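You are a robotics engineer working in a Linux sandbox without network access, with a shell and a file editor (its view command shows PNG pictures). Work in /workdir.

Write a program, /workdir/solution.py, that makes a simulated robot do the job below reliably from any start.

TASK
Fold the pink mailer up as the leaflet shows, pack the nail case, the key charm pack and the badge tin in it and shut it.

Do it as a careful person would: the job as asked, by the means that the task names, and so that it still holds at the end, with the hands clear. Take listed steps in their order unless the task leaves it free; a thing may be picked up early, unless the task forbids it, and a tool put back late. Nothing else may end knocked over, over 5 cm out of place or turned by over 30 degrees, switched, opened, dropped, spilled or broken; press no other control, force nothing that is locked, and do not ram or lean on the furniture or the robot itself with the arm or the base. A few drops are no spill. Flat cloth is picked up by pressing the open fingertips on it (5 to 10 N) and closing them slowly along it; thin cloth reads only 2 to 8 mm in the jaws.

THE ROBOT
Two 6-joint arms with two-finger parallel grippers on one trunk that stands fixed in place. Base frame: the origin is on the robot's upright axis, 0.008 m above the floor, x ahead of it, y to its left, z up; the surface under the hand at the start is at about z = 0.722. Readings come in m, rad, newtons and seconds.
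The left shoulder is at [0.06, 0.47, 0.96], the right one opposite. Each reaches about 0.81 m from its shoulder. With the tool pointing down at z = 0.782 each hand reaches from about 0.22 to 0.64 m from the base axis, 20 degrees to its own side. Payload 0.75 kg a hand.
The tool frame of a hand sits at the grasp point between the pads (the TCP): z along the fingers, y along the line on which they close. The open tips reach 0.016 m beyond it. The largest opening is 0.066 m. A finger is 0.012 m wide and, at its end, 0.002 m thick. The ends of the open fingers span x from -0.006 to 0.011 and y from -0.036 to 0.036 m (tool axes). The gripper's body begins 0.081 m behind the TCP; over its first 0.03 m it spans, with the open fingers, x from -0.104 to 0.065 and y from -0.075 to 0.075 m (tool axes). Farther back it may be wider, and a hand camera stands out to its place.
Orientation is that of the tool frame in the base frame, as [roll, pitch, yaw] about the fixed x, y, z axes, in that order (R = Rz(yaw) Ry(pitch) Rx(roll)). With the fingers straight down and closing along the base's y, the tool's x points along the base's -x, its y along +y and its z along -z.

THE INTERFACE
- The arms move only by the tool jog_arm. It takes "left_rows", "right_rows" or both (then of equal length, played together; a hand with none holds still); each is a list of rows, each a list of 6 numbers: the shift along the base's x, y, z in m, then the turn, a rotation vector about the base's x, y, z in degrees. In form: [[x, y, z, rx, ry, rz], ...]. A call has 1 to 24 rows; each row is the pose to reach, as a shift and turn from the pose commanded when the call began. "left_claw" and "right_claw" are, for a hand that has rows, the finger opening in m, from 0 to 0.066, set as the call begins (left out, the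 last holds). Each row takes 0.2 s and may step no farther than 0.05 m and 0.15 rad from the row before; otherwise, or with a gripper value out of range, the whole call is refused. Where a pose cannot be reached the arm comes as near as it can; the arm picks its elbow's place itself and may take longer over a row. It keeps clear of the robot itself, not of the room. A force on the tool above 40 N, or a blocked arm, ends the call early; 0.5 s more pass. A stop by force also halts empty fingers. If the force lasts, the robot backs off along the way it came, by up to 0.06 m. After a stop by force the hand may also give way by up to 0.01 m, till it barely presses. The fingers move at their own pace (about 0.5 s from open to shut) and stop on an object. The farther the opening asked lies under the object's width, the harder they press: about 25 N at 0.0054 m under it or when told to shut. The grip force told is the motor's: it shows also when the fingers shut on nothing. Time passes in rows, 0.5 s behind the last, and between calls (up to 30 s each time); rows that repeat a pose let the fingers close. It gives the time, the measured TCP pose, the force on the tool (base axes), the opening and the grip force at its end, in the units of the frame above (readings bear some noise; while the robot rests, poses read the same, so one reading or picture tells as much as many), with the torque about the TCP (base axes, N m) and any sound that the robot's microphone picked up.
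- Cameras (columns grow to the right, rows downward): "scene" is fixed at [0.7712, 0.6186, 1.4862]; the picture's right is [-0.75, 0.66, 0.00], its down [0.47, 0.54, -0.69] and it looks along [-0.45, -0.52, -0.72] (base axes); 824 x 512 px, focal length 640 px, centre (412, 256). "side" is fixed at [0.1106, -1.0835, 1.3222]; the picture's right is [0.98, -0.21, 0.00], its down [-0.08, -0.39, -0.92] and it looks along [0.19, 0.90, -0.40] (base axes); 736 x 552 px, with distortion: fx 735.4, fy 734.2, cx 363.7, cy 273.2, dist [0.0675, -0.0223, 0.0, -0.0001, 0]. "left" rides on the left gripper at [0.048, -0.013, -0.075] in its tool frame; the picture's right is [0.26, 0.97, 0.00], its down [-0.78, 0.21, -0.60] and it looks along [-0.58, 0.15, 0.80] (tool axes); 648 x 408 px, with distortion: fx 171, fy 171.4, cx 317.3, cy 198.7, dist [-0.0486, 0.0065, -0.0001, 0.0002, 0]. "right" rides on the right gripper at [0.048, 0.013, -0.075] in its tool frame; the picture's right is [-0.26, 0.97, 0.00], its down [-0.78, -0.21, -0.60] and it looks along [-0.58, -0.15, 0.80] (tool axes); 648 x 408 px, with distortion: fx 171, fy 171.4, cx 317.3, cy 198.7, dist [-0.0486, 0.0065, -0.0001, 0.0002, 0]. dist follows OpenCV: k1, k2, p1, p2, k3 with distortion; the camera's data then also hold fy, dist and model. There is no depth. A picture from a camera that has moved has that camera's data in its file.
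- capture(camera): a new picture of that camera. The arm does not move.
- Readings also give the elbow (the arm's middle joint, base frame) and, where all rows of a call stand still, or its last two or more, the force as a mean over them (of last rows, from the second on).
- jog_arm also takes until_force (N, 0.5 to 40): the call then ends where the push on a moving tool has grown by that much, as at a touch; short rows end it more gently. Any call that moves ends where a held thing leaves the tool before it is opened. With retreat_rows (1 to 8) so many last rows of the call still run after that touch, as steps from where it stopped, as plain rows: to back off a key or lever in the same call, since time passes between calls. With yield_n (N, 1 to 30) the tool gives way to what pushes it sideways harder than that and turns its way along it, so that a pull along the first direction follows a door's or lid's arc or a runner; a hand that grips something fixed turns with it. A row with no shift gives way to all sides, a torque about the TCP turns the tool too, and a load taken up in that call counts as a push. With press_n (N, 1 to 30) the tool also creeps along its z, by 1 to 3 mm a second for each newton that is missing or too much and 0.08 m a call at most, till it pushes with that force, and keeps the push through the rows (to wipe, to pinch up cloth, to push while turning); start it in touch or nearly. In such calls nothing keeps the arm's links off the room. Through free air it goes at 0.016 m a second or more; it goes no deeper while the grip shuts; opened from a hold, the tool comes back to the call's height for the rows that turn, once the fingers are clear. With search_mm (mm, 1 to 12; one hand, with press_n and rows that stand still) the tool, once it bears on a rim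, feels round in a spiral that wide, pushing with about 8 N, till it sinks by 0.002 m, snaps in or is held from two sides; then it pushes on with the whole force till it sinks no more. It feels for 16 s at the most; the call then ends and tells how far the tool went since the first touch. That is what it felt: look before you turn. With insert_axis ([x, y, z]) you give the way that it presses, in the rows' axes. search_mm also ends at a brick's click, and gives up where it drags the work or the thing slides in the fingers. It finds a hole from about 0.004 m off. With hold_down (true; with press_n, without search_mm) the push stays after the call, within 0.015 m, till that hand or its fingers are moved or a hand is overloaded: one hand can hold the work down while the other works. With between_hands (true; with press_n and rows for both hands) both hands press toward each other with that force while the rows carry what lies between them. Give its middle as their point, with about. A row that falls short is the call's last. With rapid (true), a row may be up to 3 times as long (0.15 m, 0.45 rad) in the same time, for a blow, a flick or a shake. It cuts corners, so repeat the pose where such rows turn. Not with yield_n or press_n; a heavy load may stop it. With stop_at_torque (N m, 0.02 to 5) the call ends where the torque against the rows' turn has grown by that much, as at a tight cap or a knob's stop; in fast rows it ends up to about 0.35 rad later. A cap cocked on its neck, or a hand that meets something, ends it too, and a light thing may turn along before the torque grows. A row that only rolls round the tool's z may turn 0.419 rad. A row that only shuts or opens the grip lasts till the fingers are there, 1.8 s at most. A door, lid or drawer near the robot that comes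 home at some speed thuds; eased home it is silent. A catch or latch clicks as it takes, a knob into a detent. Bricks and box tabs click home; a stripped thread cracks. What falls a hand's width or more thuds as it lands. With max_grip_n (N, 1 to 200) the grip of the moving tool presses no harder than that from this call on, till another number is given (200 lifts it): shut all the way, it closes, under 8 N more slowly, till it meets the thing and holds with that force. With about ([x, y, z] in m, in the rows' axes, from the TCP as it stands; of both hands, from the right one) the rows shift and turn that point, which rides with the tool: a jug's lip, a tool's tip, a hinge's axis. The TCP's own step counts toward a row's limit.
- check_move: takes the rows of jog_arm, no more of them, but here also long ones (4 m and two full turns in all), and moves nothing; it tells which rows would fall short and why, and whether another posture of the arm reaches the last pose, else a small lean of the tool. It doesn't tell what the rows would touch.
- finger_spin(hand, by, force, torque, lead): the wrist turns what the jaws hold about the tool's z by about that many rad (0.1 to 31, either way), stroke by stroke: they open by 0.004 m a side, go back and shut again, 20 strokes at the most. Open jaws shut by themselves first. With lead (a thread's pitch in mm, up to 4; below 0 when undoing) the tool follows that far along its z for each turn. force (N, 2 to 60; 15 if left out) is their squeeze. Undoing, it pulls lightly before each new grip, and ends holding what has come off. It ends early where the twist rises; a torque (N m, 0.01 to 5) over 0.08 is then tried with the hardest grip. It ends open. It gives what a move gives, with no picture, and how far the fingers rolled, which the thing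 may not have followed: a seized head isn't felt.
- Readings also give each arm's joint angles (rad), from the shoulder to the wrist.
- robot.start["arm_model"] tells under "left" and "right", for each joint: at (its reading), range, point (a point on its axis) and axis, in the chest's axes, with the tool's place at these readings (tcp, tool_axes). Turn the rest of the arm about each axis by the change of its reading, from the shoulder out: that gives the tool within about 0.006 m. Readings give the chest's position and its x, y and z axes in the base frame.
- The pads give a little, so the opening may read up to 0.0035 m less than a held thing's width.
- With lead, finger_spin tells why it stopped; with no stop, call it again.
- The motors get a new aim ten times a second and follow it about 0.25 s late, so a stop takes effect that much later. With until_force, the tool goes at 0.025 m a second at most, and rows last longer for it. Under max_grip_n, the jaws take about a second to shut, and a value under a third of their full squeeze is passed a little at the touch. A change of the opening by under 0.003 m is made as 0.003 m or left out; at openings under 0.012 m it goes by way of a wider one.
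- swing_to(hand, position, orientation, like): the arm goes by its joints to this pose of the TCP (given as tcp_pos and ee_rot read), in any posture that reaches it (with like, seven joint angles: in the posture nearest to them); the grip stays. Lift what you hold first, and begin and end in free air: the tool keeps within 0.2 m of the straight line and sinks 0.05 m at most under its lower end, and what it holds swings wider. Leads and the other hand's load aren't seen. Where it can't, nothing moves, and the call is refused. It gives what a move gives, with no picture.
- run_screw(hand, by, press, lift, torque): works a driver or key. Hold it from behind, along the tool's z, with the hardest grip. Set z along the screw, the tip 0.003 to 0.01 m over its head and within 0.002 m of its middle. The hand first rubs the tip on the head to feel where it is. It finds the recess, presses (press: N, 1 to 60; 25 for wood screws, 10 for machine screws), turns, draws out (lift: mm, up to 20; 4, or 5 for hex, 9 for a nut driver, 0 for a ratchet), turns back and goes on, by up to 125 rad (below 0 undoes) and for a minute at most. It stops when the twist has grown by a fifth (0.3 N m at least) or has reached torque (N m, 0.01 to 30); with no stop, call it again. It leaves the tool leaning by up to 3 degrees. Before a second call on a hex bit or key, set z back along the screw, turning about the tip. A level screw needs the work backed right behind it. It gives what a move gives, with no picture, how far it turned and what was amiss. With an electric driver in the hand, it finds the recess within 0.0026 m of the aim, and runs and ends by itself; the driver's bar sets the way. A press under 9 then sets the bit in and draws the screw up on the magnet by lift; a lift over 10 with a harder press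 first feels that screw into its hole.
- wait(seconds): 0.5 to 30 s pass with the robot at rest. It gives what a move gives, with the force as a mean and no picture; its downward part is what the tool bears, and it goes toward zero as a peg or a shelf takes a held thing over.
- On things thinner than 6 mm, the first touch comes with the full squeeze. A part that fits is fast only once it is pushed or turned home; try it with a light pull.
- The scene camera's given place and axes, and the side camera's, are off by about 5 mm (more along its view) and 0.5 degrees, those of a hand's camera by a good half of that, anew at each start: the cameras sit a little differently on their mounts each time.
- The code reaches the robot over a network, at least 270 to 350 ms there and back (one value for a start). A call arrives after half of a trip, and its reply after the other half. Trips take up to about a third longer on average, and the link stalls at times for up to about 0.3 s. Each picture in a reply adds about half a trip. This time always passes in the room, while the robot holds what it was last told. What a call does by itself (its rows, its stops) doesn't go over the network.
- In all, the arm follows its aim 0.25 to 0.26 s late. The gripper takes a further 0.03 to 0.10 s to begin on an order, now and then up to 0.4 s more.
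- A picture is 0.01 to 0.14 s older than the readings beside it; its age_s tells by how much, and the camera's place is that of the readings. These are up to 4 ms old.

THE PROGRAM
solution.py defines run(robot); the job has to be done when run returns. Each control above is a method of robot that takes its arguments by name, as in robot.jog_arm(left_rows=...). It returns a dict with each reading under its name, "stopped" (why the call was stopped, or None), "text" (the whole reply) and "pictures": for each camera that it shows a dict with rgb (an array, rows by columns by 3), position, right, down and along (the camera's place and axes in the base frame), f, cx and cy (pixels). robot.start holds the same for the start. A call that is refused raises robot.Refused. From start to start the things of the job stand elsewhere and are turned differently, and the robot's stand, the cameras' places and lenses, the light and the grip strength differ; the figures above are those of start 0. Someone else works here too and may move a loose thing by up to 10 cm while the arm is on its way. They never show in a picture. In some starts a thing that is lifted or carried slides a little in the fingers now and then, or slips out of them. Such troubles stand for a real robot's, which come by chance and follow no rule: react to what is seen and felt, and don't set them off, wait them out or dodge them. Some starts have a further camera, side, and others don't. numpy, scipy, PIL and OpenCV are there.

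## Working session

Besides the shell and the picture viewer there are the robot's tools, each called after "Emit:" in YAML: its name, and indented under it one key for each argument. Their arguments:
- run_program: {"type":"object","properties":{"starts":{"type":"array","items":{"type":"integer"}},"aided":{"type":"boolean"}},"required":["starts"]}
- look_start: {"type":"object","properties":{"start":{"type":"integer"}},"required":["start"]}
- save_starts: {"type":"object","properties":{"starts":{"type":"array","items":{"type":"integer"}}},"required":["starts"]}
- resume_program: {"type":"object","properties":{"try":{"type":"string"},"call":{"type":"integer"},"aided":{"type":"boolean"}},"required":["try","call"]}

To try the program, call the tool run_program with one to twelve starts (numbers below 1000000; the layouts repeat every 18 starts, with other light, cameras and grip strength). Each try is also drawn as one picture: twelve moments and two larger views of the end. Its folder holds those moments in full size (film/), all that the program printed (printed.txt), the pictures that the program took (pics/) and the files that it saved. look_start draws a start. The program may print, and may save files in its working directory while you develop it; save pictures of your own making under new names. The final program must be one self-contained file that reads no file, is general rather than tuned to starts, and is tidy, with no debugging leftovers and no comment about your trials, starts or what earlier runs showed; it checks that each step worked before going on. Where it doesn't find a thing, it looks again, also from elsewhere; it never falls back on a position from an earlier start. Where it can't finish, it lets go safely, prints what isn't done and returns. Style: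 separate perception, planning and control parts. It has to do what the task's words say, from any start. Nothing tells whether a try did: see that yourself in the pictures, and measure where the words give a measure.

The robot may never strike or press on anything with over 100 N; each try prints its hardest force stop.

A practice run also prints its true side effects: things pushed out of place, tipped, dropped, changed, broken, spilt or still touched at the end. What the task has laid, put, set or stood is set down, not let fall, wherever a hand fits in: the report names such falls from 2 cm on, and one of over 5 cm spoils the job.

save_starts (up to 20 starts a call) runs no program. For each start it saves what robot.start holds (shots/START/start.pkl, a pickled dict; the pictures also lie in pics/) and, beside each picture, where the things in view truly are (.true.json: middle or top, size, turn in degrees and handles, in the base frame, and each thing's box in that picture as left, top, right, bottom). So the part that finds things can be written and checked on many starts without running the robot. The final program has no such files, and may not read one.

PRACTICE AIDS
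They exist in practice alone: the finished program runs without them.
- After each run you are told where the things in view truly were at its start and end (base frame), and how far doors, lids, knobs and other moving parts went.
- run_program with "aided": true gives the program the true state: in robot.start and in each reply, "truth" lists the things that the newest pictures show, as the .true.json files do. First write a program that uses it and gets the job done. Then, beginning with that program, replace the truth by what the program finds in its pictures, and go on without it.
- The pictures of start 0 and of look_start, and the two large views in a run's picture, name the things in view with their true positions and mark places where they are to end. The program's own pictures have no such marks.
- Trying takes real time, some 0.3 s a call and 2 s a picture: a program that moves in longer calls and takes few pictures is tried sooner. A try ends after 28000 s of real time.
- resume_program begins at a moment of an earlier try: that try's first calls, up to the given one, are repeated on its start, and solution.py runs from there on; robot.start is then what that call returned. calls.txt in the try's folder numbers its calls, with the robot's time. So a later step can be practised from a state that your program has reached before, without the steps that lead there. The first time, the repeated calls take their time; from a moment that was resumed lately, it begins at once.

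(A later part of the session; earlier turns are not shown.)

```bash
cd /workdir && cat src/60_job.py
```

```text
# ----------------------------------------------------------------------------
# Control: finding, holding and moving the mailer and the things
# ----------------------------------------------------------------------------

OTHER = {"left": "right", "right": "left"}
TABLE_GUESS = 0.728
TRAY_X = 0.395
FOLDED_IN = 76
TRIES = 7


def require(condition, complaint):
    if not condition:
        raise Trouble(complaint)


class Bench:
    """What the robot knows of the work, and the handling that all steps share."""

    def __init__(self, rig):
        self.rig = rig
        self.frame = self.flat_station = None
        self.height = TABLE_GUESS
        self.folds = dict.fromkeys(CREASES, 0.0)
        self.pink = {}
        self.table = {}
        self.nearest = {}
        self.packed = {}
        self.raked = collections.Counter()
        self.holder = None
        self.load = None

    def side(self, hand):
        return Side(self.frame, hand)

    def station(self, hand, x, y, heading):
        """A place on the table, given for the left hand's work and mirrored for the right one's."""
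        return Frame((x, y * SIDE[hand], self.height), heading * SIDE[hand])

    def rest_pose(self, hand, ahead=-25):
        side = Side(Frame(self.frame.origin, np.clip(self.frame.heading, -8, 8)), hand)
        return side.pose((ahead, 195, 235), leaning(8), U)

    def mark(self, label):
        pass

    def look(self, camera):
        view = self.rig.look(camera)
        view.table, view.pink = self.table[camera], self.pink[camera]
        return view

    def survey(self, hand, spans=None, ahead=-25):
        """Looks from the hand's own side where the mailer is and how its flaps stand."""
        rig, spans = self.rig, spans or {}
        for _ in range(3):
            rig.travel({hand: self.rest_pose(hand, ahead)}, {hand: OPEN}, dwell=1)
            if rig[hand].adrift:
                rig.anchor(hand)
            view = self.look(hand)
            fit = follow_mailer(view, self.frame, self.folds, spans)
            self.mark(fit)
            require(fit.support > 100 and fit.agreement > 0.68, "the mailer does not look as it should")
            jump = self.frame.distance(fit.frame)
            self.frame, self.folds = Frame(np.r_[fit.frame.origin[:2], self.height], fit.frame.heading), fit.folds
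            if jump < 40:
                break
        return view

    def check_flaps(self, hand, names, spans=None, ahead=-25):
        """Makes sure that these ears or wings stay square to their walls."""
        view = self.survey(hand, {**(spans or {}), **dict.fromkeys(names, (-20, 100))}, ahead)
        self.folds.update({name: flap_angle(view, self.frame, self.folds, name) for name in names})
        self.mark(f"flaps {[round(self.folds[name]) for name in names]}")
        for name in names:
            require(self.folds[name] > FOLDED_IN, f"the {name} does not stay folded in")

    def trim(self, hand):
        """Corrects the mailer's place for a hand that is close to its work; gives the picture."""
        view = self.look(hand)
        fit = fit_mailer(view, self.frame, self.folds, {}, self.rig[hand].pose[0], [self.frame], ((), (8, 4)))
        self.mark(fit)
        found = fit.support > 25 and fit.agreement > 0.6
        require(found and self.frame.distance(fit.frame) < 30, "the mailer has moved")
        self.frame = fit.frame
        return view

    def spot(self, view, name, floor=0):
        score, thing = find_thing(view, name, self.height + floor * MM)
        return thing if score > 0.24 else None

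    def approach(self, hand, pose, claw, back=0, up=0):
        """Comes from the hand's own side to a pose that lies back and up from the given one."""
        near = backed_off(pose, back, up)
        over = (np.r_[near[0][:2], max(near[0][2], self.height + 0.1)], pose[1])
        if self.rig[hand].adrift:
            self.rig.anchor(hand)
        self.rig.travel({hand: [(self.rest_pose(hand)[0], pose[1]), over, near]}, {hand: claw}, dwell=1)

    def leave(self, hand, back=0, up=0, claw=None):
        """Lets go and goes back to the hand's own side."""
        arm = self.rig[hand]
        if arm.push.any():
            self.rig.press({hand: 0})
        if claw is not None:
            self.rig.claw(hand, claw)
        near = backed_off(arm.aimed, back, up)
        over = (np.r_[near[0][:2], max(near[0][2], self.height + 0.1)], near[1])
        self.rig.move({hand: [near, over, (self.rest_pose(hand)[0], near[1])]})

    def pinch(self, hand, what, widths=(0.8, 5)):
        self.rig.claw(hand, 0)
        self.mark(what + " gripped")
        self.feel(hand, what, widths)

    def feel(self, hand, what, widths=(0.8, 14)):
        require(widths[0] < self.rig[hand].width < widths[1], f"the {what} is not in the {hand} hand's fingers")

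    def hold_down(self, hand, pose, width=OPEN, force=18):
        """Sets the fingertips on the flat card and keeps pressing."""
        self.approach(hand, pose, width, back=50)
        self.rig.move({hand: backed_off(pose, up=6)})
        self.rig.move({hand: pose}, 0.02)
        self.rig.press({hand: force})

    def slide(self, goal, hands=HANDS):
        """Takes the mailer along to a new place with the hands that hold it."""
        frames = self.frame.way_to(goal)
        self.rig.move({hand: carried(self.rig[hand].aimed, self.frame, frames) for hand in hands}, 0.05, 0.3)
        self.frame = goal

    def lean_for(self, hand, path, width):
        """Sets the fingertips on the card to drag it; an arm that draws in loses some of its push, so it gets more."""
        outward = unit(path[-1][0] - path[0][0])[:2] @ unit((path[0][0] - shoulder(hand))[:2])
        self.hold_down(hand, path[0], width, 14 - 7 * outward)

    def drag(self, goal):
        """Drags the flat blank to the goal's place with one hand's fingertips."""
        goal = Frame(goal.origin, self.frame.heading)
        frames = [self.frame] + self.frame.way_to(goal)

        def path(hand, turn):
            touch = self.side(hand).pose((20, 0, CARD + 1.5) + rz(turn) @ V * 30, rz(turn) @ leaning(22), rz(turn) @ U)
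            return carried(touch, self.frame, frames)

        hand, turn = max(itertools.product(HANDS, range(-180, 180, 15)),
                         key=lambda way: min(map(self.rig[way[0]].ease, path(*way))))
        self.lean_for(hand, path(hand, turn), OPEN)
        self.slide(goal, [hand])
        self.leave(hand, up=40)
        self.survey(hand)

    def turn(self, goal):
        """Turns and shifts the mailer toward the goal, with both hands' fingertips on its flat side flaps."""
        by = goal.heading - self.frame.heading
        by = np.clip(by + np.clip(by, -4, 4), -48, 48)
        frames = [self.frame] + self.frame.way_to(Frame(goal.origin, self.frame.heading + by))
        across = rz(-self.frame.heading - by / 2) @ V * (125 if abs(self.frame.heading) < 50 else 105)
        paths = {hand: [flat_press(Side(Frame(frame.world(across * s), 0), hand), 0, 0, 33) for frame in frames]
                 for hand, s in SIDE.items()}
        for hand, path in paths.items():
            self.lean_for(hand, path, 0)
        self.rig.move(paths, 0.04)
        self.frame = frames[-1]
        for hand in HANDS:
            self.leave(hand, up=40)
        self.survey("left")

    def bring(self, goal, within=20):
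        """Brings the mailer within so many mm of a place, while its side flaps still lie flat."""
        for _ in range(5):
            if self.frame.distance(goal) < within:
                return
            far = np.linalg.norm(self.frame.local(goal.origin)) > 50
            (self.drag if far and self.folds["back"] < 15 else self.turn)(goal)
        require(self.frame.distance(goal) < 30, "the mailer does not follow the fingers")

    def hold(self, hand, station):
        """Takes the mailer by a standing wall, slides it to the station and keeps it down."""
        self.release()
        self.survey(hand)
        rig, side = self.rig, self.side(hand)
        rolled = all(self.folds[own + " top"] > 72 for own in HANDS)
        if not rolled:
            grip, widths = front_wall_grip(side, self.folds["front"]), (0.8, 6)
        elif rig[hand].ease(side.shifted(ridge_grip(side), (-4, 0, -4))) > 0:
            grip, widths = ridge_grip(side), (6, 13)
        else:
            grip, widths = front_wall_grip(side, 90, 36, 3), (0.8, 6)
        self.approach(hand, grip, 34, back=15, up=27)
        rig.move({hand: grip}, 0.06)
        self.pinch(hand, "wall", widths)
        self.holder = hand, {"back": 15, "up": 35} if rolled else {"back": 50}
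        if not rolled:
            self.folds["front"] = 90
            rig.move({hand: front_wall_grip(side, 90)}, 0.03)
        if self.frame.distance(station) > 6:
            self.slide(station, [hand])
        rig.press({hand: 8})

    def pin(self, hand):
        """Keeps the tray from sliding, by leaning on the rim of a side wall from outside."""
        self.survey(hand)
        rig, side = self.rig, self.side(hand)
        path = [side.shifted(ridge_pin(side), by) for by in ((0, 20, 6), (0, -3, 5), (0, -3, 0))]
        self.approach(hand, path[0], PIN_OPENING, back=30)
        rig.move({hand: path}, 0.03)
        self.holder = hand, {"back": 50, "up": 10}
        rig.press({hand: 12})
        self.mark("pinned")
        require(rig[hand].held_up > -7, "the fingertip has missed the side wall's rim")

    def release(self):
        """Takes the hand off that holds the mailer."""
        if self.holder:
            (hand, way), self.holder = self.holder, None
            self.leave(hand, claw=30, **way)
            self.survey(hand)

    def steady_for(self, hand, spans=None):
        """Has the other hand hold the mailer, and this one look where it then lies."""
        other = OTHER[hand]
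        if not (self.holder and self.holder[0] == other and self.rig[other].width > 0.8):
            self.hold(other, self.station(hand, TRAY_X, 0.005, 0 if self.packed else 3))
        self.survey(hand, spans)

    def set_down(self, grip, opening):
        """Lowers the thing in the fingers till it stands, and lets go."""
        rig, (hand, name, _) = self.rig, self.load
        rig.move({hand: grip}, 0.03, dwell=1)
        self.mark("lowered " + name)
        rig.move({}, claws={hand: THINGS[name][1] + opening}, max_grip_n=200, dwell=3)
        self.load = None
        rig.move({hand: [backed_off(grip, 20), backed_off(grip, 75)]}, 0.06)

    def put_back(self):
        """Returns a thing that is still in the fingers to where it was taken."""
        (hand, name, grip), rig = self.load, self.rig
        self.feel(hand, name, (THINGS[name][1] - 6, OPEN - 3))
        place, tool = rig[hand].aimed
        height = max(place[2], grip[0][2] + (0.08 if self.folds["back"] > 45 else 0.03))
        rig.travel({hand: [(np.r_[place[:2], height], tool), (np.r_[grip[0][:2], height], grip[1]),
                           backed_off(grip, 14)]}, speed=0.12, holding=True)
        self.set_down(grip, 8)

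    def let_go(self):
        """Frees both hands, wherever they are, and takes them back to their sides."""
        rig = self.rig
        if self.load:
            with contextlib.suppress(Trouble):
                self.put_back()
        for hand in sorted(HANDS, key=lambda hand: rig[hand].push.any()):
            with contextlib.suppress(Trouble):
                rig.press({hand: 0})
                rig.claw(hand, max(rig[hand].width + 6, 28), max_grip_n=200)
            if abs(rig[hand].pose[0] - self.rest_pose(hand)[0]).max() > 0.03:
                for back, up in ((45, 15), (25, 25)):
                    with contextlib.suppress(Trouble):
                        rig.move({hand: backed_off(rig[hand].aimed, back, up)}, 0.08)
            with contextlib.suppress(Trouble):
                self.leave(hand)
            with contextlib.suppress(Trouble):
                rig.bend_wrist(hand, 1)
                rig.travel({hand: self.rest_pose(hand)})
                rig.anchor(hand)
        self.holder = self.load = None


class Opening(Bench):
    """The steps on the flat blank."""

    def find_mailer(self):
        """Takes the hands aside and finds the flat blank in the pictures of all cameras."""
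        rig = self.rig
        if not self.table:
            for name, picture in rig.robot.start["pictures"].items():
                self.table[name] = table_tint(View(picture, name), self.height)
                self.pink[name] = self.table[name] + PINK_OVER_TABLE
        for hand in HANDS:
            rig.anchor(hand)
        for y in (0.3, 0.18, 0.38):
            rig.travel({hand: (np.array([0.33, SIDE[hand] * y, 0.98]), DOWN) for hand in HANDS}, dwell=1)
            score, frame = find_blank([self.look(camera) for camera in self.table], self.height)
            if score > 0.6:
                self.frame = frame
                rig.travel({hand: (np.array([0.33, SIDE[hand] * 0.36, 0.98]), DOWN) for hand in HANDS})
                return
        raise Trouble("the flat mailer is nowhere in sight")

    def calibrate(self, count=None):
        """Finds each arm's joint offsets and the blank's true place from pictures of its outline."""
        rig, fits, mounts = self.rig, [], dict.fromkeys(HANDS, (np.zeros(6), np.eye(6), 0))
        self.find_mailer()
        start = self.frame
        for hand in HANDS:
            side = Side(self.station(hand, 0.33, 0, 0), hand)
            for place, out, ahead, turn in CALIBRATION_VIEWS[:count]:
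                rig.travel({hand: side.pose(place, leaning(out, ahead), rz(turn) @ V)}, {hand: OPEN}, dwell=2)
                view = self.look(hand)
                mounts[hand] = max(mounts[hand], fit_mount(view, rig[hand].width), key=lambda mount: mount[2])
                view.place, view.axes = carried((view.place, view.axes), self.frame, [start])[0]
                information, support = fit_camera_to_blank(view, start)
                if support > 60:
                    fits.append((view, information))
                    found, self.frame, errors = solve_calibration(fits, mounts, start)
                    for arm, own in zip(rig.arms.values(), found):
                        arm.offset, arm.mount = own
            tints = [card_tint(view, start) for view, _ in fits if view.name == hand]
            rig.travel({hand: side.pose((0, 300, 235), leaning(8), U)})
            require(len(tints) >= 3, f"the {hand} camera does not make out the mailer's outline")
            self.pink[hand] = np.median(tints, axis=0)
        self.mark(f"calibrated {np.sort(errors)[[len(errors) // 2, -3, -2, -1]]} of {len(errors)}")
        require(np.percentile(errors, 75) < 9, "the pictures of the mailer do not agree")
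        self.height = self.frame.origin[2]
        # The folding begins before the robot, but not much nearer to the table's edge than the blank first lay.
        ahead = self.flat_station.origin[0] if self.flat_station else np.clip(self.frame.origin[0] - 0.08, 0.325, 0.34)
< truncated lines 316-585 >
... 15 if length == width else 180)
        best = max(((thing.moved((0, 0, 0), turn), slant) for turn in turns for slant in slants), key=merit)
        return best if merit(best) > 0 else None

    def home_in(self, hand, name, thing, slants):
        """Comes down over a thing on the table, looking again on the way; gives its frame and the hand's slant."""
        height = 100
        for _ in range(7):
            way = self.facing(hand, name, thing, slants)
            require(way, f"the {name} lies where the {hand} hand cannot take it")
            if not height:
                return way
            self.rig.travel({hand: thing_grip(way[0], height, way[1])}, {hand: OPEN}, dwell=1)
            seen = self.spot(self.look(hand), name)
            require(seen, f"the {name} is gone from its place")
            off = np.linalg.norm(thing.local(seen.origin))
            thing, height = seen, 100 if off > 30 else 45 if off > 6 or height > 45 else 0
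        raise Trouble(f"the {name} does not lie still")

    def pick(self, hand, name, thing, slant, opening=12):
        """Takes a thing across its short side and lifts it a little."""
        rig, width = self.rig, THINGS[name][1]
        grip = thing_grip(thing, GRIP_HEIGHTS[name], slant)
        rig.move({hand: [backed_off(grip, up=23), grip]}, 0.05, claws={hand: width + opening}, dwell=1)
        rig.move({}, claws={hand: 0}, max_grip_n=14, dwell=5)
        self.feel(hand, name, (width - 5, width + 3))
        self.load = hand, name, grip
        rig.move({hand: backed_off(grip, up=10)}, 0.04, holding=True)
        self.feel(hand, name, (width - 5, width + 3))

    def park(self, hand, name, thing, frames):
        """Sets a thing down on bare table beside the work."""
        rig, view = self.rig, self.overlook(hand)
        radius, height = thing_radius(name), GRIP_HEIGHTS[name]
        room = free_radius(view, self.station(hand, 0.42, 0.37, 0).origin, thing.origin, radius + 12)
        others = [self.spot(view, other) for other in THINGS if other != name]
        places = [place for place in (self.station(hand, x, y, 0) for x, y in PARKING)
                  if not in_the_way(name, place.origin - V * SIDE[hand] * 0.008, frames)
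                  and all(np.linalg.norm(place.local(other.origin)) > 105 for other in others if other)]
        require(places, f"there is no room to put the {name} aside")
        thing, slant = self.home_in(hand, name, thing, ANY_SLANT)

        def merit(place):
            ease = min(rig[hand].ease(thing_grip(place, z, own)) for z in (7, 100) for own in {slant, PACKING_SLANT})
            return min(room(place.origin), radius + 35) + 200 * min(ease, 0.25) - place.distance(thing) / 20

        place = max((place.moved((0, 0, 0), thing.heading + turn) for place in places for turn in range(-90, 91, 45)),
                    key=merit)
        self.pick(hand, name, thing, slant)
        path = [thing_grip(frame, height + z, slant) for frame, z in ((thing, 28), (place, 28), (place, 12))]
        rig.travel({hand: path}, speed=0.15, holding=True)
        self.set_down(thing_grip(place, height, slant), 12)

    def clear_table(self):
        """Puts aside the things that lie where the blank is to be moved and folded."""
        goal = self.flat_station
        halfway = Frame(goal.origin, self.frame.heading)
        frames = self.frame.way_to(halfway) + halfway.way_to(goal)
        for name in THINGS:
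            hand, thing = self.seek(name)
            if in_the_way(name, thing.origin, frames):
                self.park(hand, name, thing, frames)
                require(not in_the_way(name, self.seek(name)[1].origin, frames), f"the {name} is still in the way")

    def over_tray(self, v, height, u=-20):
        return thing_grip(self.frame.moved((u, v, height)))

    def inspect(self, hand):
        """Looks into the tray and notes where the things lie in it, in its own frame."""
        self.rig.move({hand: self.over_tray(0, 105)}, claws={hand: OPEN}, dwell=1)
        self.packed = things_in_tray(self.trim(hand), self.frame, BERTHS_BEFORE)

    def leave_tray(self, hand):
        self.rig.move({hand: self.over_tray(195 * SIDE[hand], 170)})

    def shift_tray(self, y):
        self.hold(HANDS[int(self.frame.origin[1] + y < 0)], self.station("left", TRAY_X, y, 0))
        self.release()

    def centre_tray(self):
        """Brings a tray that stands aside back within both hands' reach; things in its way are put aside first."""
        home = self.station("left", TRAY_X, 0, 0)
        if self.frame.distance(home) < 40:
            return
        hand = HANDS[int(self.frame.origin[1] > 0)]
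        views = self.survey(hand), self.overlook(hand), self.look("scene")
        for name in THINGS:
            thing = next(filter(None, (self.spot(view, name) for view in views)), None)
            if thing and abs(thing.origin[1]) < 0.25 and self.frame.local(thing.origin)[1] * SIDE[hand] > BASE_V:
                self.park(hand, name, thing, [home])
        self.shift_tray(0)

    def fetch(self, name):
        """Takes a thing from the table and brings it low to the tray's side; gives the hand and its way on."""
        hand, thing = self.seek(name)
        if crowds(self.frame, thing) and not self.facing(hand, name, thing, [PACKING_SLANT], 14):
            self.shift_tray(-0.08 * SIDE[hand])
            raise Trouble(f"the {name} lay too close to the mailer")
        if not self.facing(hand, name, thing, [PACKING_SLANT]):
            self.park(hand, name, thing, [self.frame])
            hand, thing = self.seek(name)
        self.pick(hand, name, *self.home_in(hand, name, thing, [PACKING_SLANT]))
        self.rig.travel({hand: [backed_off(self.load[2], up=28), self.over_tray(215 * SIDE[hand], 28)]}, speed=0.12,
                        holding=True)
        outline = Outline(self.look(hand), self.frame.origin)
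        self.mark(f"beside {outline.agreement(self.frame, self.folds):.2f}")
        require(outline.agreement(self.frame, self.folds) > 0.6, "the mailer has moved")
        return hand, [self.over_tray(160 * SIDE[hand], 76, -14), self.over_tray(BERTHS[name] / 2, 76, -4)]

    def take_up(self, hand, name):
        """Takes up a thing that lies amiss in the tray; gives the hand's way on, or None if it doesn't fit in there."""
        lying = self.packed[name]
        thing = self.frame.moved(lying.origin / MM + off_middle(name, lying), lying.heading)
        way = self.facing(hand, name, thing, TRAY_SLANTS)
        if not way:
            return None
        self.rig.move({hand: thing_grip(way[0], max(45, 93 - lying.origin[2] / MM), way[1])}, claws={hand: THINGS[name][1] + 7})
        self.pick(hand, name, *way, opening=7)
        return [backed_off(self.load[2], up=30)]

    def rake(self, name):
        """Draws a thing that lies against a wall toward the tray's middle, with the fingertips on its top."""
        rig, hand = self.rig, HANDS[int(self.packed[name].origin[1] < 0)]
        self.raked[name] += 1
        self.pin(OTHER[hand])
        self.survey(hand)
        spot, shift = rake_stroke(self.frame, self.packed[name])
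        rig.travel({hand: self.over_tray(195 * SIDE[hand], 170)}, {hand: 0})
        rig.move({hand: [thing_grip(spot, 95), thing_grip(spot, 55)]}, 0.08)
        with contextlib.suppress(Trouble):
            rig.move({hand: thing_grip(spot, 14)}, 0.01, until_force=5)
        rig.press({hand: 5})
        place, tool = rig[hand].aimed
        rig.move({hand: (place + shift, tool)}, 0.02, dwell=2)
        self.mark("raked")
        self.leave(hand, back=70)

    def pack(self, name):
        rig, hand = self.rig, self.nearest[name]
        self.release()
        self.survey(hand)
        self.centre_tray()
        rig.travel({hand: self.over_tray(195 * SIDE[hand], 170)})
        self.inspect(hand)
        again = name in self.packed
        if again:
            path = self.take_up(hand, name)
        else:
            self.leave_tray(hand)
            hand, path = self.fetch(name)
        if path:
            grip = berth_grip(self.frame, name, self.packed)
            rig.move({hand: path + [backed_off(grip, 45), backed_off(grip, 14)]}, 0.12, holding=True)
            self.set_down(grip, 4)
            self.inspect(hand)
        self.leave_tray(hand)
        if not path and self.raked[name] < 2:
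            self.rake(name)
            raise Trouble(f"the {name} lay where the fingers do not fit round it")
        require(name in self.packed, f"the {name} is not in the mailer")
        require(again or self.packed[name].origin[2] < (CARD + 12) * MM, f"the {name} does not lie on the base")
        require(not path or lies_clear(name, self.packed[name]), f"the {name} does not lie clear of the lid's flaps")


class Closing(Bench):
    """The steps on the lid."""

    def bend_tuck(self, hand):
        rig, side, rest = self.rig, self.side(hand), self.folds["tuck"]
        grip = tuck_grip(side, rest)
        rig.travel({hand: [side.shifted(grip, (-20, 130, 20)), side.shifted(grip, V * 45)]}, {hand: 40})
        rig.move({hand: grip}, 0.06)
        self.pinch(hand, "tuck")
        for angles in ((rest, 55), (55, 114), (114, 55)):
            rig.move({hand: [tuck_grip(side, a) for a in np.linspace(*angles, 7)[1:]]}, turn_speed=0.4)
        self.folds["tuck"] = rest_angle(112)
        rig.claw(hand, 30)
        rig.move({hand: side.shifted(rig[hand].aimed, V * 110)})

    def fold_wing(self, hand):
        """Pushes a wing in and pinches it against the lid, so that it stays square to it."""
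        rig, side = self.rig, self.side(hand)
        path = [wing_push(side, a) for a in np.linspace(-25, 105, 11)]
        rig.travel({hand: [side.shifted(path[0], (-60, 80, 30)), backed_off(path[0], 45)]}, {hand: 46})
        rig.move({hand: path}, 0.08)
        for width in (32, 19, 9, 22):
            rig.move({hand: wing_pinch(side, width)}, 0.06, claws={hand: width})
        wide = wing_pinch(side, 42)
        rig.move({hand: [wide, backed_off(wide, 100)]}, 0.08, claws={hand: 46})
        self.folds[hand + " wing"] = rest_angle(168)

    def fold_lid_flaps(self, hand):
        wing, spans = hand + " wing", {"tuck": (0, 90)}
        self.steady_for(hand, {**spans, wing: (0, 100)})
        if self.folds["tuck"] < 25:
            self.bend_tuck(hand)
        self.fold_wing(hand)
        self.check_flaps(hand, [wing], spans)
        require(self.folds["tuck"] >= 25, "the tuck does not stay bent")

    def lift_lid(self, hand):
        """Opens a lid again that has come down with its tuck outside."""
        side = self.side(hand)
        path = [tuck_lift(side, lid, self.folds["tuck"]) for lid in np.linspace(self.folds["lid"], -12, 9)]
        self.approach(hand, path[0], 0, back=55)
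        self.rig.move({hand: path + path[-2:-6:-1] + [side.shifted(path[-5], V * 110)]}, 0.08)
        self.folds["lid"] = 25

    def shut_lid(self, hand):
        """Leads the tuck in behind the front wall with one fingertip while the other one brings the lid down."""
        rig, side, lid = self.rig, self.side(hand), self.folds["lid"] + self.folds["back"] - 90
        states = [(lid, self.folds["tuck"], 6, 26), (4, 82, 8, 21), (8, 97, 8, 19), (18, 104, 4, 7), (30, 111, 0, 0),
                  (42, 118, -10, 0), (53, 123, -20, 0), (62, 123, -28, 0), (69, 116, -32, 0)]
        guides = [tuck_guide(side, max(lid, state[0]), *state[1:]) for state in states]
        pose, width = guides[0]
        rig.travel({hand: [side.shifted(pose, (-20, 120, 40)), backed_off(pose, up=35)]}, {hand: width})
        for pose, width in guides:
            rig.move({hand: pose}, 0.05, 0.3, claws={hand: width})
            self.mark("lid guided")
        for state in ((74, -15, 53), (78, -8, 60), (90, 0, OPEN)):
            rig.move({hand: lid_push(side, *state)}, 0.03, 0.3, claws={hand: state[2]})
        rig.press({hand: 10})
        ajar = rig[hand].held_up
        self.mark(f"pressed, ajar {ajar:.1f}")
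        rig.press({hand: 0})
        rig.move({hand: backed_off(rig[hand].aimed, up=25)}, 0.02)
        self.folds.update(lid=90, tuck=90)
        self.leave(hand, up=30)
        require(ajar < 7, "the lid does not go right down")

    def shut(self):
        hand, spans = "left", {"lid": (0, 92), "tuck": (30, 100)}
        if self.holder:
            self.rig.press({self.holder[0]: 0})
            self.slide(self.station(hand, 0.385, 0.06, 0), self.holder[:1])
            self.release()
        else:
            self.survey(hand, spans)
        require(self.folds["lid"] < 66 or self.folds["tuck"] < 75, "something in the mailer keeps the lid ajar")
        self.pin(OTHER[hand])
        self.survey(hand, spans)
        if self.folds["lid"] > 40:
            self.lift_lid(hand)
            self.survey(hand, spans)
        self.shut_lid(hand)
        self.survey(hand, spans)
        self.release()
        require(self.folds["lid"] > 80, "the lid does not stay shut")


# ----------------------------------------------------------------------------
# The job
# ----------------------------------------------------------------------------

class Job(Opening, Folding, Packing, Closing):

    def steps(self):
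        """The whole job, in the leaflet's order: (what it does, method, arguments)."""
        return [("find the mailer", self.calibrate, 5),
                ("make room for it", self.clear_table),
                ("lay it square", self.square_blank),
                ("measure the arms against it", self.calibrate),
                ("see that it still lies square", self.square_blank),
                ("raise the back wall", self.raise_back_wall),
                ("raise the front wall", self.raise_front_wall),
                *((f"lift the {hand} side's edge", self.start_side, hand) for hand in HANDS),
                *((f"fold the {hand} ears in", self.fold_ears, hand) for hand in HANDS),
                *((f"roll the {hand} side over and lock it", self.roll_side, hand) for hand in HANDS[::-1]),
                *((f"pack the {name}", self.pack, name) for name in THINGS),
                *((f"bend the lid's {hand} flaps", self.fold_lid_flaps, hand) for hand in HANDS),
                ("shut the lid", self.shut)]

    def attempt(self, what, step, *arguments):
        """Tries a step, letting go and beginning it anew after each trouble; gives whether it worked."""
        for _ in range(TRIES):
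            try:
                step(*arguments)
                return True
            except Trouble as trouble:
                print(f"Could not {what}: {trouble}.")
                if self.frame:
                    self.let_go()
        return False


def run(robot):
    job = Job(Rig(robot))
    steps = job.steps()
    for number, step in enumerate(steps):
        if not job.attempt(*step):
            print("Not done: " + "; ".join(what for what, *_ in steps[number:]) + ".")
            return
    print("The mailer is folded, packed and shut.")
```

```bash
cd /workdir && sed -n 314,590p src/60_job.py
```

```text
        # The folding begins before the robot, but not much nearer to the table's edge than the blank first lay.
        ahead = self.flat_station.origin[0] if self.flat_station else np.clip(self.frame.origin[0] - 0.08, 0.325, 0.34)
        self.flat_station = self.station("left", ahead, 0.01, 0)

    def square_blank(self):
        """Brings the flat blank before the robot, with its lid pointing away."""
        self.survey(HANDS[int(self.frame.origin[1] < 0)])
        self.bring(self.flat_station)


class Folding(Bench):
    """The steps that fold the tray."""

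    def lever(self, hand, name, crease, outward, length, jaw, roll, goal, lean=0):
        """Turns a flat flap up by pinching it from its crease to its cut edge, till it rests at the goal angle."""
        rig, arm = self.rig, self.rig[hand]
        wide = min(OPEN, length + 6)

        def grip(width, turn):
            return lever(self.side(hand), crease - outward[:2] * min(rest / 3, 3), outward, jaw, width, turn, lean=lean)

        rest = max(0, self.folds[name])
        self.approach(hand, grip(wide, 0), wide, up=25)
        for _ in range(4):
            rest = max(0, self.folds[name])
            self.trim(hand)
            rig.move({hand: backed_off(grip(wide, 0), up=5)}, 0.05)
            rig.move({hand: grip(wide, 0)}, 0.02)
            rig.press({hand: 18})
            span = length * cos(rest) - 1
            rig.move({hand: grip(span, 0.5)}, 0.005, claws={hand: 0}, max_grip_n=10, dwell=6)
            self.mark("pry C")
            for turn in np.linspace(0, roll, 5)[1:]:
                if arm.joints(grip(span, turn)) is None or arm.width < span - 9:
                    break
                rig.move({hand: grip(span, turn)}, turn_speed=0.25)
                self.mark(f"pry {turn:.0f}")
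                if arm.width > span - 9:
                    self.folds[name] = max(rest, rest_angle(rest + turn) - 2)
            arm.push = np.zeros(3)
            rig.move({hand: backed_off(arm.aimed, up=4)}, 0.01, claws={hand: wide}, max_grip_n=200, dwell=1)
            rig.move({hand: [backed_off(arm.aimed, up=15), backed_off(grip(wide, 0), up=45)]})
            if self.folds[name] >= goal:
                return
        raise Trouble(f"the {name} flap would not lift")

    def grip_back_ear(self):
        """Brings the left hand's lower fingertip under the back ear's edge and pinches the ear."""
        rig, wall = self.rig, self.folds["back"]
        rig.bend_wrist("left", -1)
        side = self.side("left")
        if wall < 15:
            path = [back_ear_grip(side, 0, ear, radius, 15) for ear, radius in ((2, 68), (2, 49), (15, 44), (28, 32))]
        else:
            ear = max(0, self.folds["left back ear"])
            path = [back_ear_grip(side, wall, ear, radius, 4) for radius in (70, 40, 25)]
        rig.travel({"left": [backed_off(path[0], 40, 50), backed_off(path[0], up=10)]}, {"left": 30})
        rig.move({"left": path + [back_ear_grip(side, wall)]}, 0.04)
        self.pinch("left", "back ear")

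    def raise_back_wall(self):
        """Takes the back wall by its ear and bends it far over, so that it springs back to upright."""
        rig, spans = self.rig, {"back": (0, 110), "left back ear": (-30, 60)}
        self.survey("left", spans)
        if self.folds["back"] < 15 and self.folds["left back ear"] < 13:
            self.bring(self.flat_station, 30)
            self.lever("left", "left back ear", (84, EAR_V), V, 54.5, V, 44, 14, lean=-18)
            self.leave("left")
        low, station = self.folds["back"] < 60, self.station("left", 0.427, 0, 4)
        self.hold_down("right", flat_press(self.side("right"), *((0, 60) if low else (5, 178))))
        self.survey("left", spans)
        require(self.folds["back"] >= 15 or self.folds["left back ear"] > 9, "the back ear did not lift")
        self.grip_back_ear()

        def turn(wall):
            angles = np.linspace(self.folds["back"], wall, 9)[1:]
            rig.move({"left": [back_ear_grip(self.side("left"), a) for a in angles]}, turn_speed=0.4)
            self.folds["back"] = wall
            self.feel("left", "back ear")

        if low:
            turn(65)
            rig.press({"right": 5})
            self.slide(station)
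            self.leave("right", back=70)
            self.hold_down("right", flat_press(self.side("right"), 5, 178))
        turn(110)
        turn(166)
        rig.wait(25)
        turn(83)
        rig.claw("left", 30)
        rig.move({"left": backed_off(rig["left"].aimed, 90, 20)})
        rig.bend_wrist("left", 1)
        self.leave("right", back=50)
        self.survey("left", {**spans, "right back ear": (-30, 10)})
        require(self.folds["back"] > 74, "the back wall does not stay up")

    def raise_front_wall(self):
        """Lifts the front wall's edge and pushes the wall far over, so that it springs back to nearly upright."""
        rig, spans = self.rig, {"front": (0, 110)}
        self.survey("right", spans)
        if self.folds["front"] > 72:
            return
        self.bring(self.station("left", 0.419, 0, 0))
        if self.folds["front"] < 11:
            self.lever("right", "front", (-BASE_U, 50), -U, WALL, U, 32, 11)
        self.hold_down("right", flat_press(self.side("right"), 24, 115, 42), width=0)
        rest = self.folds["front"] - 1

        def push(wall, inward=0):
            side = self.side("left")
            return side.shifted(front_wall_push(side, wall), U * inward)

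        self.approach("left", push(rest, -14), 56, up=25)
        self.trim("left")
        rig.move({"left": [push(rest, -14), push(rest, 3)] + [push(a, 3) for a in range(30, 61, 10) if a > rest]}, 0.04)
        rig.move({"left": [push(a) for a in np.linspace(70, 151, 9)]}, 0.06, dwell=5)
        self.mark("front 168")
        rig.move({"left": [push(a) for a in np.linspace(140, 70, 7)]}, 0.08)
        self.leave("left", up=40)
        self.leave("right", back=50)
        self.survey("left", spans)
        require(self.folds["front"] > 62, "the front wall does not stay up")

    def start_side(self, hand):
        """Lifts a side flap's edge off the table, so that it can be pinched later."""
        name = hand + " inner"
        self.survey(hand, {name: (0, 40)})
        if self.folds[name] < 14:
            self.lever(hand, name, (-10, INNER_V), V, 60.6, -V, 44, 16)
            self.survey(hand, {name: (0, 40)})
        require(self.folds[name] > 12, "the side flap's edge did not lift")

    def fold_ear(self, hand, wall):
        """Pushes an ear in and pinches it against its wall, so that it stays square to it."""
        name, side = f"{hand} {wall} ear", self.side(hand)
        angles = np.linspace(min(self.folds[name], -6) - 22, 105, 11)
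        path = [ear_push(side, wall, np.interp(a, (0, 50), (self.folds[wall], 84)), a) for a in angles]
        self.approach(hand, path[0], 46, back=45)
        self.rig.move({hand: path}, 0.08)
        upright = 87 if wall == "back" else self.folds[wall]
        for width, angle in ((32, upright - 6), (19, upright - 4), (9, upright), (22, upright)):
            self.rig.move({hand: ear_pinch(side, wall, angle, width)}, 0.06, claws={hand: width})
        wide = ear_pinch(side, wall, upright, 42)
        self.rig.move({hand: [wide, backed_off(wide, 100 if wall == "back" else 55)]}, 0.08, claws={hand: 46})
        self.folds[name] = rest_angle(168)

    def fold_ears(self, hand):
        ears = {wall: f"{hand} {wall} ear" for wall in ENDS}
        due = [wall for wall, name in ears.items() if self.folds[name] <= FOLDED_IN]
        self.steady_for(hand)
        for wall in due:
            self.fold_ear(hand, wall)
        self.check_flaps(hand, ears.values(), ahead=5)

    def curl_side(self, hand):
        """Lifts a side flap and bends its upper creases, so that it stays curled toward the tray."""
        rig, side, outer = self.rig, self.side(hand), self.folds[hand + " outer"]
        if outer < 10:
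            grip = side_wall_grip(side, 0, 20)
            start = side.shifted(grip, (0, 30, 14))
        else:
            grip = side_wall_grip(side, outer, outer + 20)
            start = backed_off(grip, 33)
        self.approach(hand, start, 28, up=20)
        rig.move({hand: [start, grip]}, 0.06)
        self.pinch(hand, "side flap", (0.8, 14))
        states = (14, 42), (30, 52), (45, 62), (60, 70), (72, 76), (84, 80)
        rig.move({hand: [side_wall_grip(side, *state) for state in states if state[0] > outer]}, 0.07)
        self.feel(hand, "side flap")
        rig.claw(hand, 30)

        def press(*states, **options):
            rig.move({hand: [side_wall_press(side, state[:3], state[3]) for state in states]}, 0.06, **options)

        press((80, 0, 15, 46), (84, 0, 15, 17), claws={hand: 60})
        press((90, 10, 15, 17), (90, 40, 15, 17), (90, 65, 15, 17))
        press((90, 85, 32, 17))
        self.folds.update(side_folds(49, 34, 22, hand))
        press((90, 60, 17, 20), (75, 45, 17, 35), (60, 42, 17, 45), (42, 40, 17, 50))
        rig.move({hand: backed_off(rig[hand].aimed, 40)})
        self.survey(hand, {hand + " outer": (0, 70)})
        require(self.folds[hand + " outer"] > 30, "the side flap does not stay curled")

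    def roll_over(self, hand):
        """Rolls the curled side flap over the ears; the jaws end astride it."""
        side = self.side(hand)
        curl = [0, self.folds[hand + " top"] - 5, self.folds[hand + " inner"] - 12]
        states = np.maximum(curl, [(30, 40, 15), (45, 45, 17), (65, 48, 18), (82, 52, 20), (89, 60, 26), (90, 65, 33)])
        path = [side_wall_roll(side, state)[0] for state in states]
        self.approach(hand, path[0], OPEN)
        self.rig.move({hand: path[1:]}, 0.06)
        self.folds.update(side_folds(47, 62, 54, hand))
        for top, inner in ((70, 48), (72, 64), (72, 79), (70, 93)):
            pose, width = side_wall_roll(side, (90, top, inner))
            self.rig.move({hand: pose}, 0.06, claws={hand: width})

    def lock_side(self, hand):
        """Squeezes the side wall between the jaws flat and pushes its tabs into their slots."""
        rig, side = self.rig, self.side(hand)
        # Rocking the shut jaws lifts the tabs over the base where they catch on it.
        for leans in ((-9, -9, -9, -5, -1), (3, 5, -3, -11, -5), (3, 7, -3, -12, -5)):
            rig.move({hand: [side_wall_squeeze(side, lean) for lean in leans]}, 0.04, 0.2, claws={hand: 0}, dwell=3)
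            self.mark("squeezed")
            if rig[hand].width < 13:
                break
        rig.move({hand: side_wall_squeeze(side, -5)}, 0.04, claws={hand: 0}, max_grip_n=9, dwell=1)
        rig.press({hand: 22})
        flat = rig[hand].width < 14
        self.mark("dragged down")
        rig.press({hand: 0})
        rig.claw(hand, 34, max_grip_n=200)
        ridge = side.pose((-12, BASE_V - 5, WALL + CARD), leaning(0, -5), -V)
        rig.move({hand: backed_off(ridge, up=14)})
        if flat:
            rig.claw(hand, 0)
            rig.move({hand: ridge}, 0.03)
            rig.press({hand: 15})
            self.folds.update(side_folds(*LOCKED, hand))
        self.leave(hand, up=60)

    def roll_side(self, hand):
        """Both tabs must be heard to click; a wall that stands after a second go is locked as well."""
        outer = hand + " outer"
        self.steady_for(hand, {outer: (0, 92)})
        again, clicks = self.folds[hand + " top"] > 52, self.rig.clicks
        if self.folds[hand + " top"] < 22:
            self.curl_side(hand)
        if again and self.folds[outer] > 66:
            self.approach(hand, side_wall_squeeze(self.side(hand), -5), OPEN, back=70)
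            self.rig.move({hand: side_wall_squeeze(self.side(hand), -5)}, 0.06)
        else:
            self.roll_over(hand)
        self.lock_side(hand)
        self.survey(hand, {outer: (0, 92)})
        locked = self.folds[outer] > 55 if self.rig.clicks - clicks >= 2 else again and self.folds[outer] > 70
        self.folds.update(side_folds(*LOCKED if locked else (self.folds[outer], 62, 54), hand))
        require(locked, "the side wall's tabs did not take")


class Packing(Bench):
    """The steps that move the things."""

    def overlook(self, hand, lookout=LOOKOUTS[0]):
        self.rig.travel({hand: thing_grip(self.station(hand, *lookout, 40), 250)}, {hand: OPEN}, dwell=1)
        return self.look(hand)

    def seek(self, name):
        """Looks for a thing on the table, from one place after another: (the hand on its side, its frame)."""
        for lookout in LOOKOUTS:
            for hand in sorted(HANDS, key=lambda hand: hand != self.nearest.get(name)):
                thing = self.spot(self.overlook(hand, lookout), name) or self.spot(self.look("scene"), name)
                if lookout != LOOKOUTS[0]:
                    self.overlook(hand)
                if thing:
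                    self.nearest[name] = HANDS[int(thing.origin[1] < 0)]
                    return self.nearest[name], thing
        raise Trouble(f"the {name} is nowhere in sight")

    def facing(self, hand, name, thing, slants, margin=0):
        """The thing's frame, turned to the side from which the hand takes it best, and the hand's slant."""
        length, width, _ = THINGS[name]

        def merit(way):
            frame, (lean, tip) = way
            poses = [thing_grip(frame, height, (lean, tip)) for height in (7, 45, 100)]
            ease = min(0.3, *map(self.rig[hand].ease, poses))
            if self.folds["back"] > 45:
                ease = min(ease, *((clearance(self.frame, pose, width + 8) - margin) / 40 for pose in poses))
            return ease and ease + (ease > 0) * (3 - abs(tip) / 10 + 0.03 * (cos(frame.heading) + cos(3 * lean - 45)))

        turns = range(0, 360, 15 if length == width else 180)
        best = max(((thing.moved((0, 0, 0), turn), slant) for turn in turns for slant in slants), key=merit)
        return best if merit(best) > 0 else None

    def home_in(self, hand, name, thing, slants):
        """Comes down over a thing on the table, looking again on the way; gives its frame and the hand's slant."""
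```

```bash
cd /workdir && cat runs/052_start126/printed.txt | head -30; grep -n "STEP\|Could\|TROUBLE" runs/052_start126/out.txt | head -40; cat dev/ll.py; cat dev/e20.py; cat dev/final.sh
```

```text
2:STEP 0 find the mailer t59 (271,40,27) call 31
3:STEP 1 make room for it t145 (271,40,27) call 76
7:STEP 2 lay it square t198 (328,8,1) call 102
9:STEP 3 measure the arms against it t297 (328,8,1) call 149
11:STEP 4 see that it still lies square t299 (328,8,1) call 151
17:STEP 5 raise the back wall t439 (427,-2,3) bw=83 lbe=-3 rbe=-12 call 199
23:STEP 6 raise the front wall t497 (428,-3,3) bw=82 fw=74 lbe=-3 rbe=-12 call 227
29:STEP 7 lift the left side's edge t546 (430,-10,2) bw=82 fw=74 lbe=-3 liw=20 rbe=-12 call 253
34:STEP 8 lift the right side's edge t576 (430,-9,2) bw=82 fw=74 lbe=-3 liw=20 rbe=-12 riw=17 call 269
39:STEP 9 fold the left ears in t632 (402,1,2) bw=86 fw=89 lbe=86 lfe=90 liw=20 rbe=-12 riw=17 call 297
42:Could not fold the right ears in: the wall is not in the left hand's fingers.
45:Could not fold the right ears in: the wall is not in the left hand's fingers.
48:Could not fold the right ears in: the wall is not in the left hand's fingers.
51:Could not fold the right ears in: the wall is not in the left hand's fingers.
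54:Could not fold the right ears in: the wall is not in the left hand's fingers.
57:Could not fold the right ears in: the wall is not in the left hand's fingers.
# ll.py run_start first last ck [n0]: per call tip place in the checkpoint's frame, force, width, truth changes
exec(open('/workdir/dev/pre.py').read())
d='/workdir/runs/'+sys.argv[1];log=pickle.load(open(d+'/log.pkl','rb'));st=pickle.load(open(sys.argv[4] if '/' in sys.argv[4] else f'{d}/ck_{sys.argv[4]}.pkl','rb'));n0=int(sys.argv[5]) if len(sys.argv)>5 else 0;F=Frame(*st['F']);old={}
for i,(k,kw,r) in enumerate(log):
    now={''.join(w[0] for w in t['name'].split()[2:]):round(t['now']) for t in r.get('truth',[]) if 'now' in t}
    now.update({t['name'][:4]:tuple(np.int32(np.array(t['centre'])*1000).tolist()) for t in r.get('truth',[]) if t['name'] in('pink mailer',*THINGS)})
    ch=[f'{n}={v}'.replace(' ','') for n,v in sorted(now.items()) if old.get(n)!=v];old.update(now)
    if int(sys.argv[2])<=i+n0<=int(sys.argv[3]):
        o=f'{i+n0}'
        for h in HANDS:
            if h+'_rows' in kw: a=Arm(h,r);a.offset=st['arms'][h]['offset'];o+=f" {h[0]}{np.int32(np.round(F.local(a.pose[0])))} F{np.int32(a.force)} w{a.width:.1f}/{kw.get(h+'_claw',-.001)*1000:.0f} q{a.squeeze:.0f}"
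        print(' '.join(o.split()),*ch)
def main(spy):
    j=begin(spy);j.skip=('wall g','tuck g','back ear g','lid 0','lid -','lid 1','lid 2','lid 8','lid 3','lid 4','lid 5','lowered');go(j)
#!/bin/bash
cd /workdir
python3 - <<'P'
import glob,re
s='\n\n\n'.join(open(f).read().strip('\n') for f in sorted(glob.glob('src/*.py')))+'\n'
s=s.replace('    def mark(self, label):\n        pass\n\n','')
s=re.sub(r'^ *self\.mark\(.*\n','',s,flags=re.M)
s=re.sub(r'^ *self\.(force|squeeze) = .*\n','',s,flags=re.M)
assert 'mark(' not in s
open('solution.py','w').write(s)
P
python3 -m py_compile solution.py; wc solution.py
```

```bash
cd /workdir && sed -n 36,60p runs/052_start126/out.txt | cut -c1-250; python3 dev/ll.py 052_start126 294 316 9; sed -n 296,312p runs/052_start126/calls.txt | cut -c1-200
```

```text
280 survey l [244.0, 0.96] d[-5. 2.6 1.7] 0.1 (402,2,3) fw=89
296 survey l [294.0, 0.98] d[-4.9 3.3 1.7] 0.7 (402,1,2) bw=86 lbe=86 lfe=90
297 flaps [92, 86] t632 (402,1,2) | r w2 q23 F[ 3 3 11] e[2 0 0]
STEP 9 fold the left ears in t632 (402,1,2) bw=86 fw=89 lbe=86 lfe=90 liw=20 rbe=-12 riw=17 call 297
303 survey r [203.0, 0.88] d[-3.2 2.6 1.7] 0.2 (402,0,3) fw=76
305 survey l [240.0, 0.93] d[-4.3 4.2 1.7] 0.3 (402,0,3) 
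Could not fold the right ears in: the wall is not in the left hand's fingers.
LETGO 309 fold_ears steady_for hold pinch feel require (444,-17,-5 tilt12) fw=47 lfe=82
326 survey l [234.0, 0.85] d[-4.8 3.8 1.7] 0.2 lfe:92/82 (441,-14,-4) bw=83 fw=58
Could not fold the right ears in: the wall is not in the left hand's fingers.
LETGO 330 fold_ears steady_for hold pinch feel require (441,-14,-4) 
345 survey l [236.0, 0.87] d[-4.7 4.2 1.7] 0.2 lfe:92/82 (441,-14,-4) 
Could not fold the right ears in: the wall is not in the left hand's fingers.
LETGO 349 fold_ears steady_for hold pinch feel require (441,-14,-4) 
364 survey l [256.0, 0.84] d[-4.8 3.5 1.7] 0.3 lfe:92/82 (441,-14,-4) 
Could not fold the right ears in: the wall is not in the left hand's fingers.
LETGO 368 fold_ears steady_for hold pinch feel require (441,-14,-4) 
383 survey l [238.0, 0.88] d[-4.7 4.3 1.7] 0.2 lfe:92/82 (441,-14,-4) 
Could not fold the right ears in: the wall is not in the left hand's fingers.
LETGO 387 fold_ears steady_for hold pinch feel require (441,-14,-4) 
402 survey l [249.0, 0.88] d[-4.8 3.9 1.7] 0.2 lfe:92/82 (441,-14,-4) 
Could not fold the right ears in: the wall is not in the left hand's fingers.
LETGO 406 fold_ears steady_for hold pinch feel require (441,-14,-4) 
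EXC gave up fold the right ears in (441,-14,-4) bw=83 fw=58 lbe=86 lfe=82 liw=20 rbe=-12 riw=17
294 l[ 47 163 79] F[ 12 -4 -10] w46.4/46 q0 bw=86 lbe=86
295 l[ 3 194 236] F[ 0 0 -9] w66.1/66 q0 fw=89
296
297
298 r[-59 -57 38] F[2 1 0] w2.0/-1 q23 fw=90
299 r[-59 -57 38] F[ 1 0 -2] w29.9/30 q0 fw=76
300 r[ -24 -194 232] F[ 0 0 -10] w29.9/-1 q0 pink=(402,0,734)
301 r[ -27 -195 234] F[-13 -9 -4] w66.1/66 q0
302 r[ -25 -194 235] F[-7 -6 -1] w66.1/-1 q0
303
304 l[-25 192 237] F[ 13 -11 2] w66.1/66 q0
305
306 l[-29 193 234] F[13 -7 2] w33.9/34 q0
307 l[-56 62 79] F[ 3 -3 6] w33.9/-1 q0 bw=85 fw=74
308 l[-59 56 39] F[-7 9 6] w34.2/-1 q0 fw=47 lfe=83 pink=(429,-9,747)
309 l[-58 54 40] F[-4 5 5] w0.0/0 q18 lfe=82 pink=(444,-17,747)
310 l[-58 56 40] F[-3 1 -1] w0.0/-1 q18 pink=(443,-16,747)
311 l[-58 56 40] F[ 0 0 -1] w28.1/28 q0 bw=83 fw=45 pink=(443,-15,734)
312 l[-58 72 95] F[ 9 -12 -7] w28.1/-1 q0 fw=58 pink=(441,-14,734)
313 l[-55 80 141] F[ 0 1 -9] w28.1/-1 q0
314 l[-27 193 234] F[ 0 0 -8] w28.1/-1 q0
315 l[-28 195 235] F[-11 9 -5] w28.1/-1 q0
316 l[-26 194 234] F[-11 10 -5] w28.1/-1 q0
296 632.4 s capture
297 633.1 s capture
298 634.7 s jog_arm
299 636.1 s jog_arm
300 639.5 s jog_arm
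301 645.2 s jog_arm
302 646.8 s jog_arm
303 647.0 s capture
304 650.3 s jog_arm
305 650.6 s capture
306 656.6 s jog_arm
307 659.8 s jog_arm
308 661.4 s jog_arm
309 662.8 s jog_arm
310 664.2 s jog_arm
311 665.6 s jog_arm
312 667.5 s jog_arm
```

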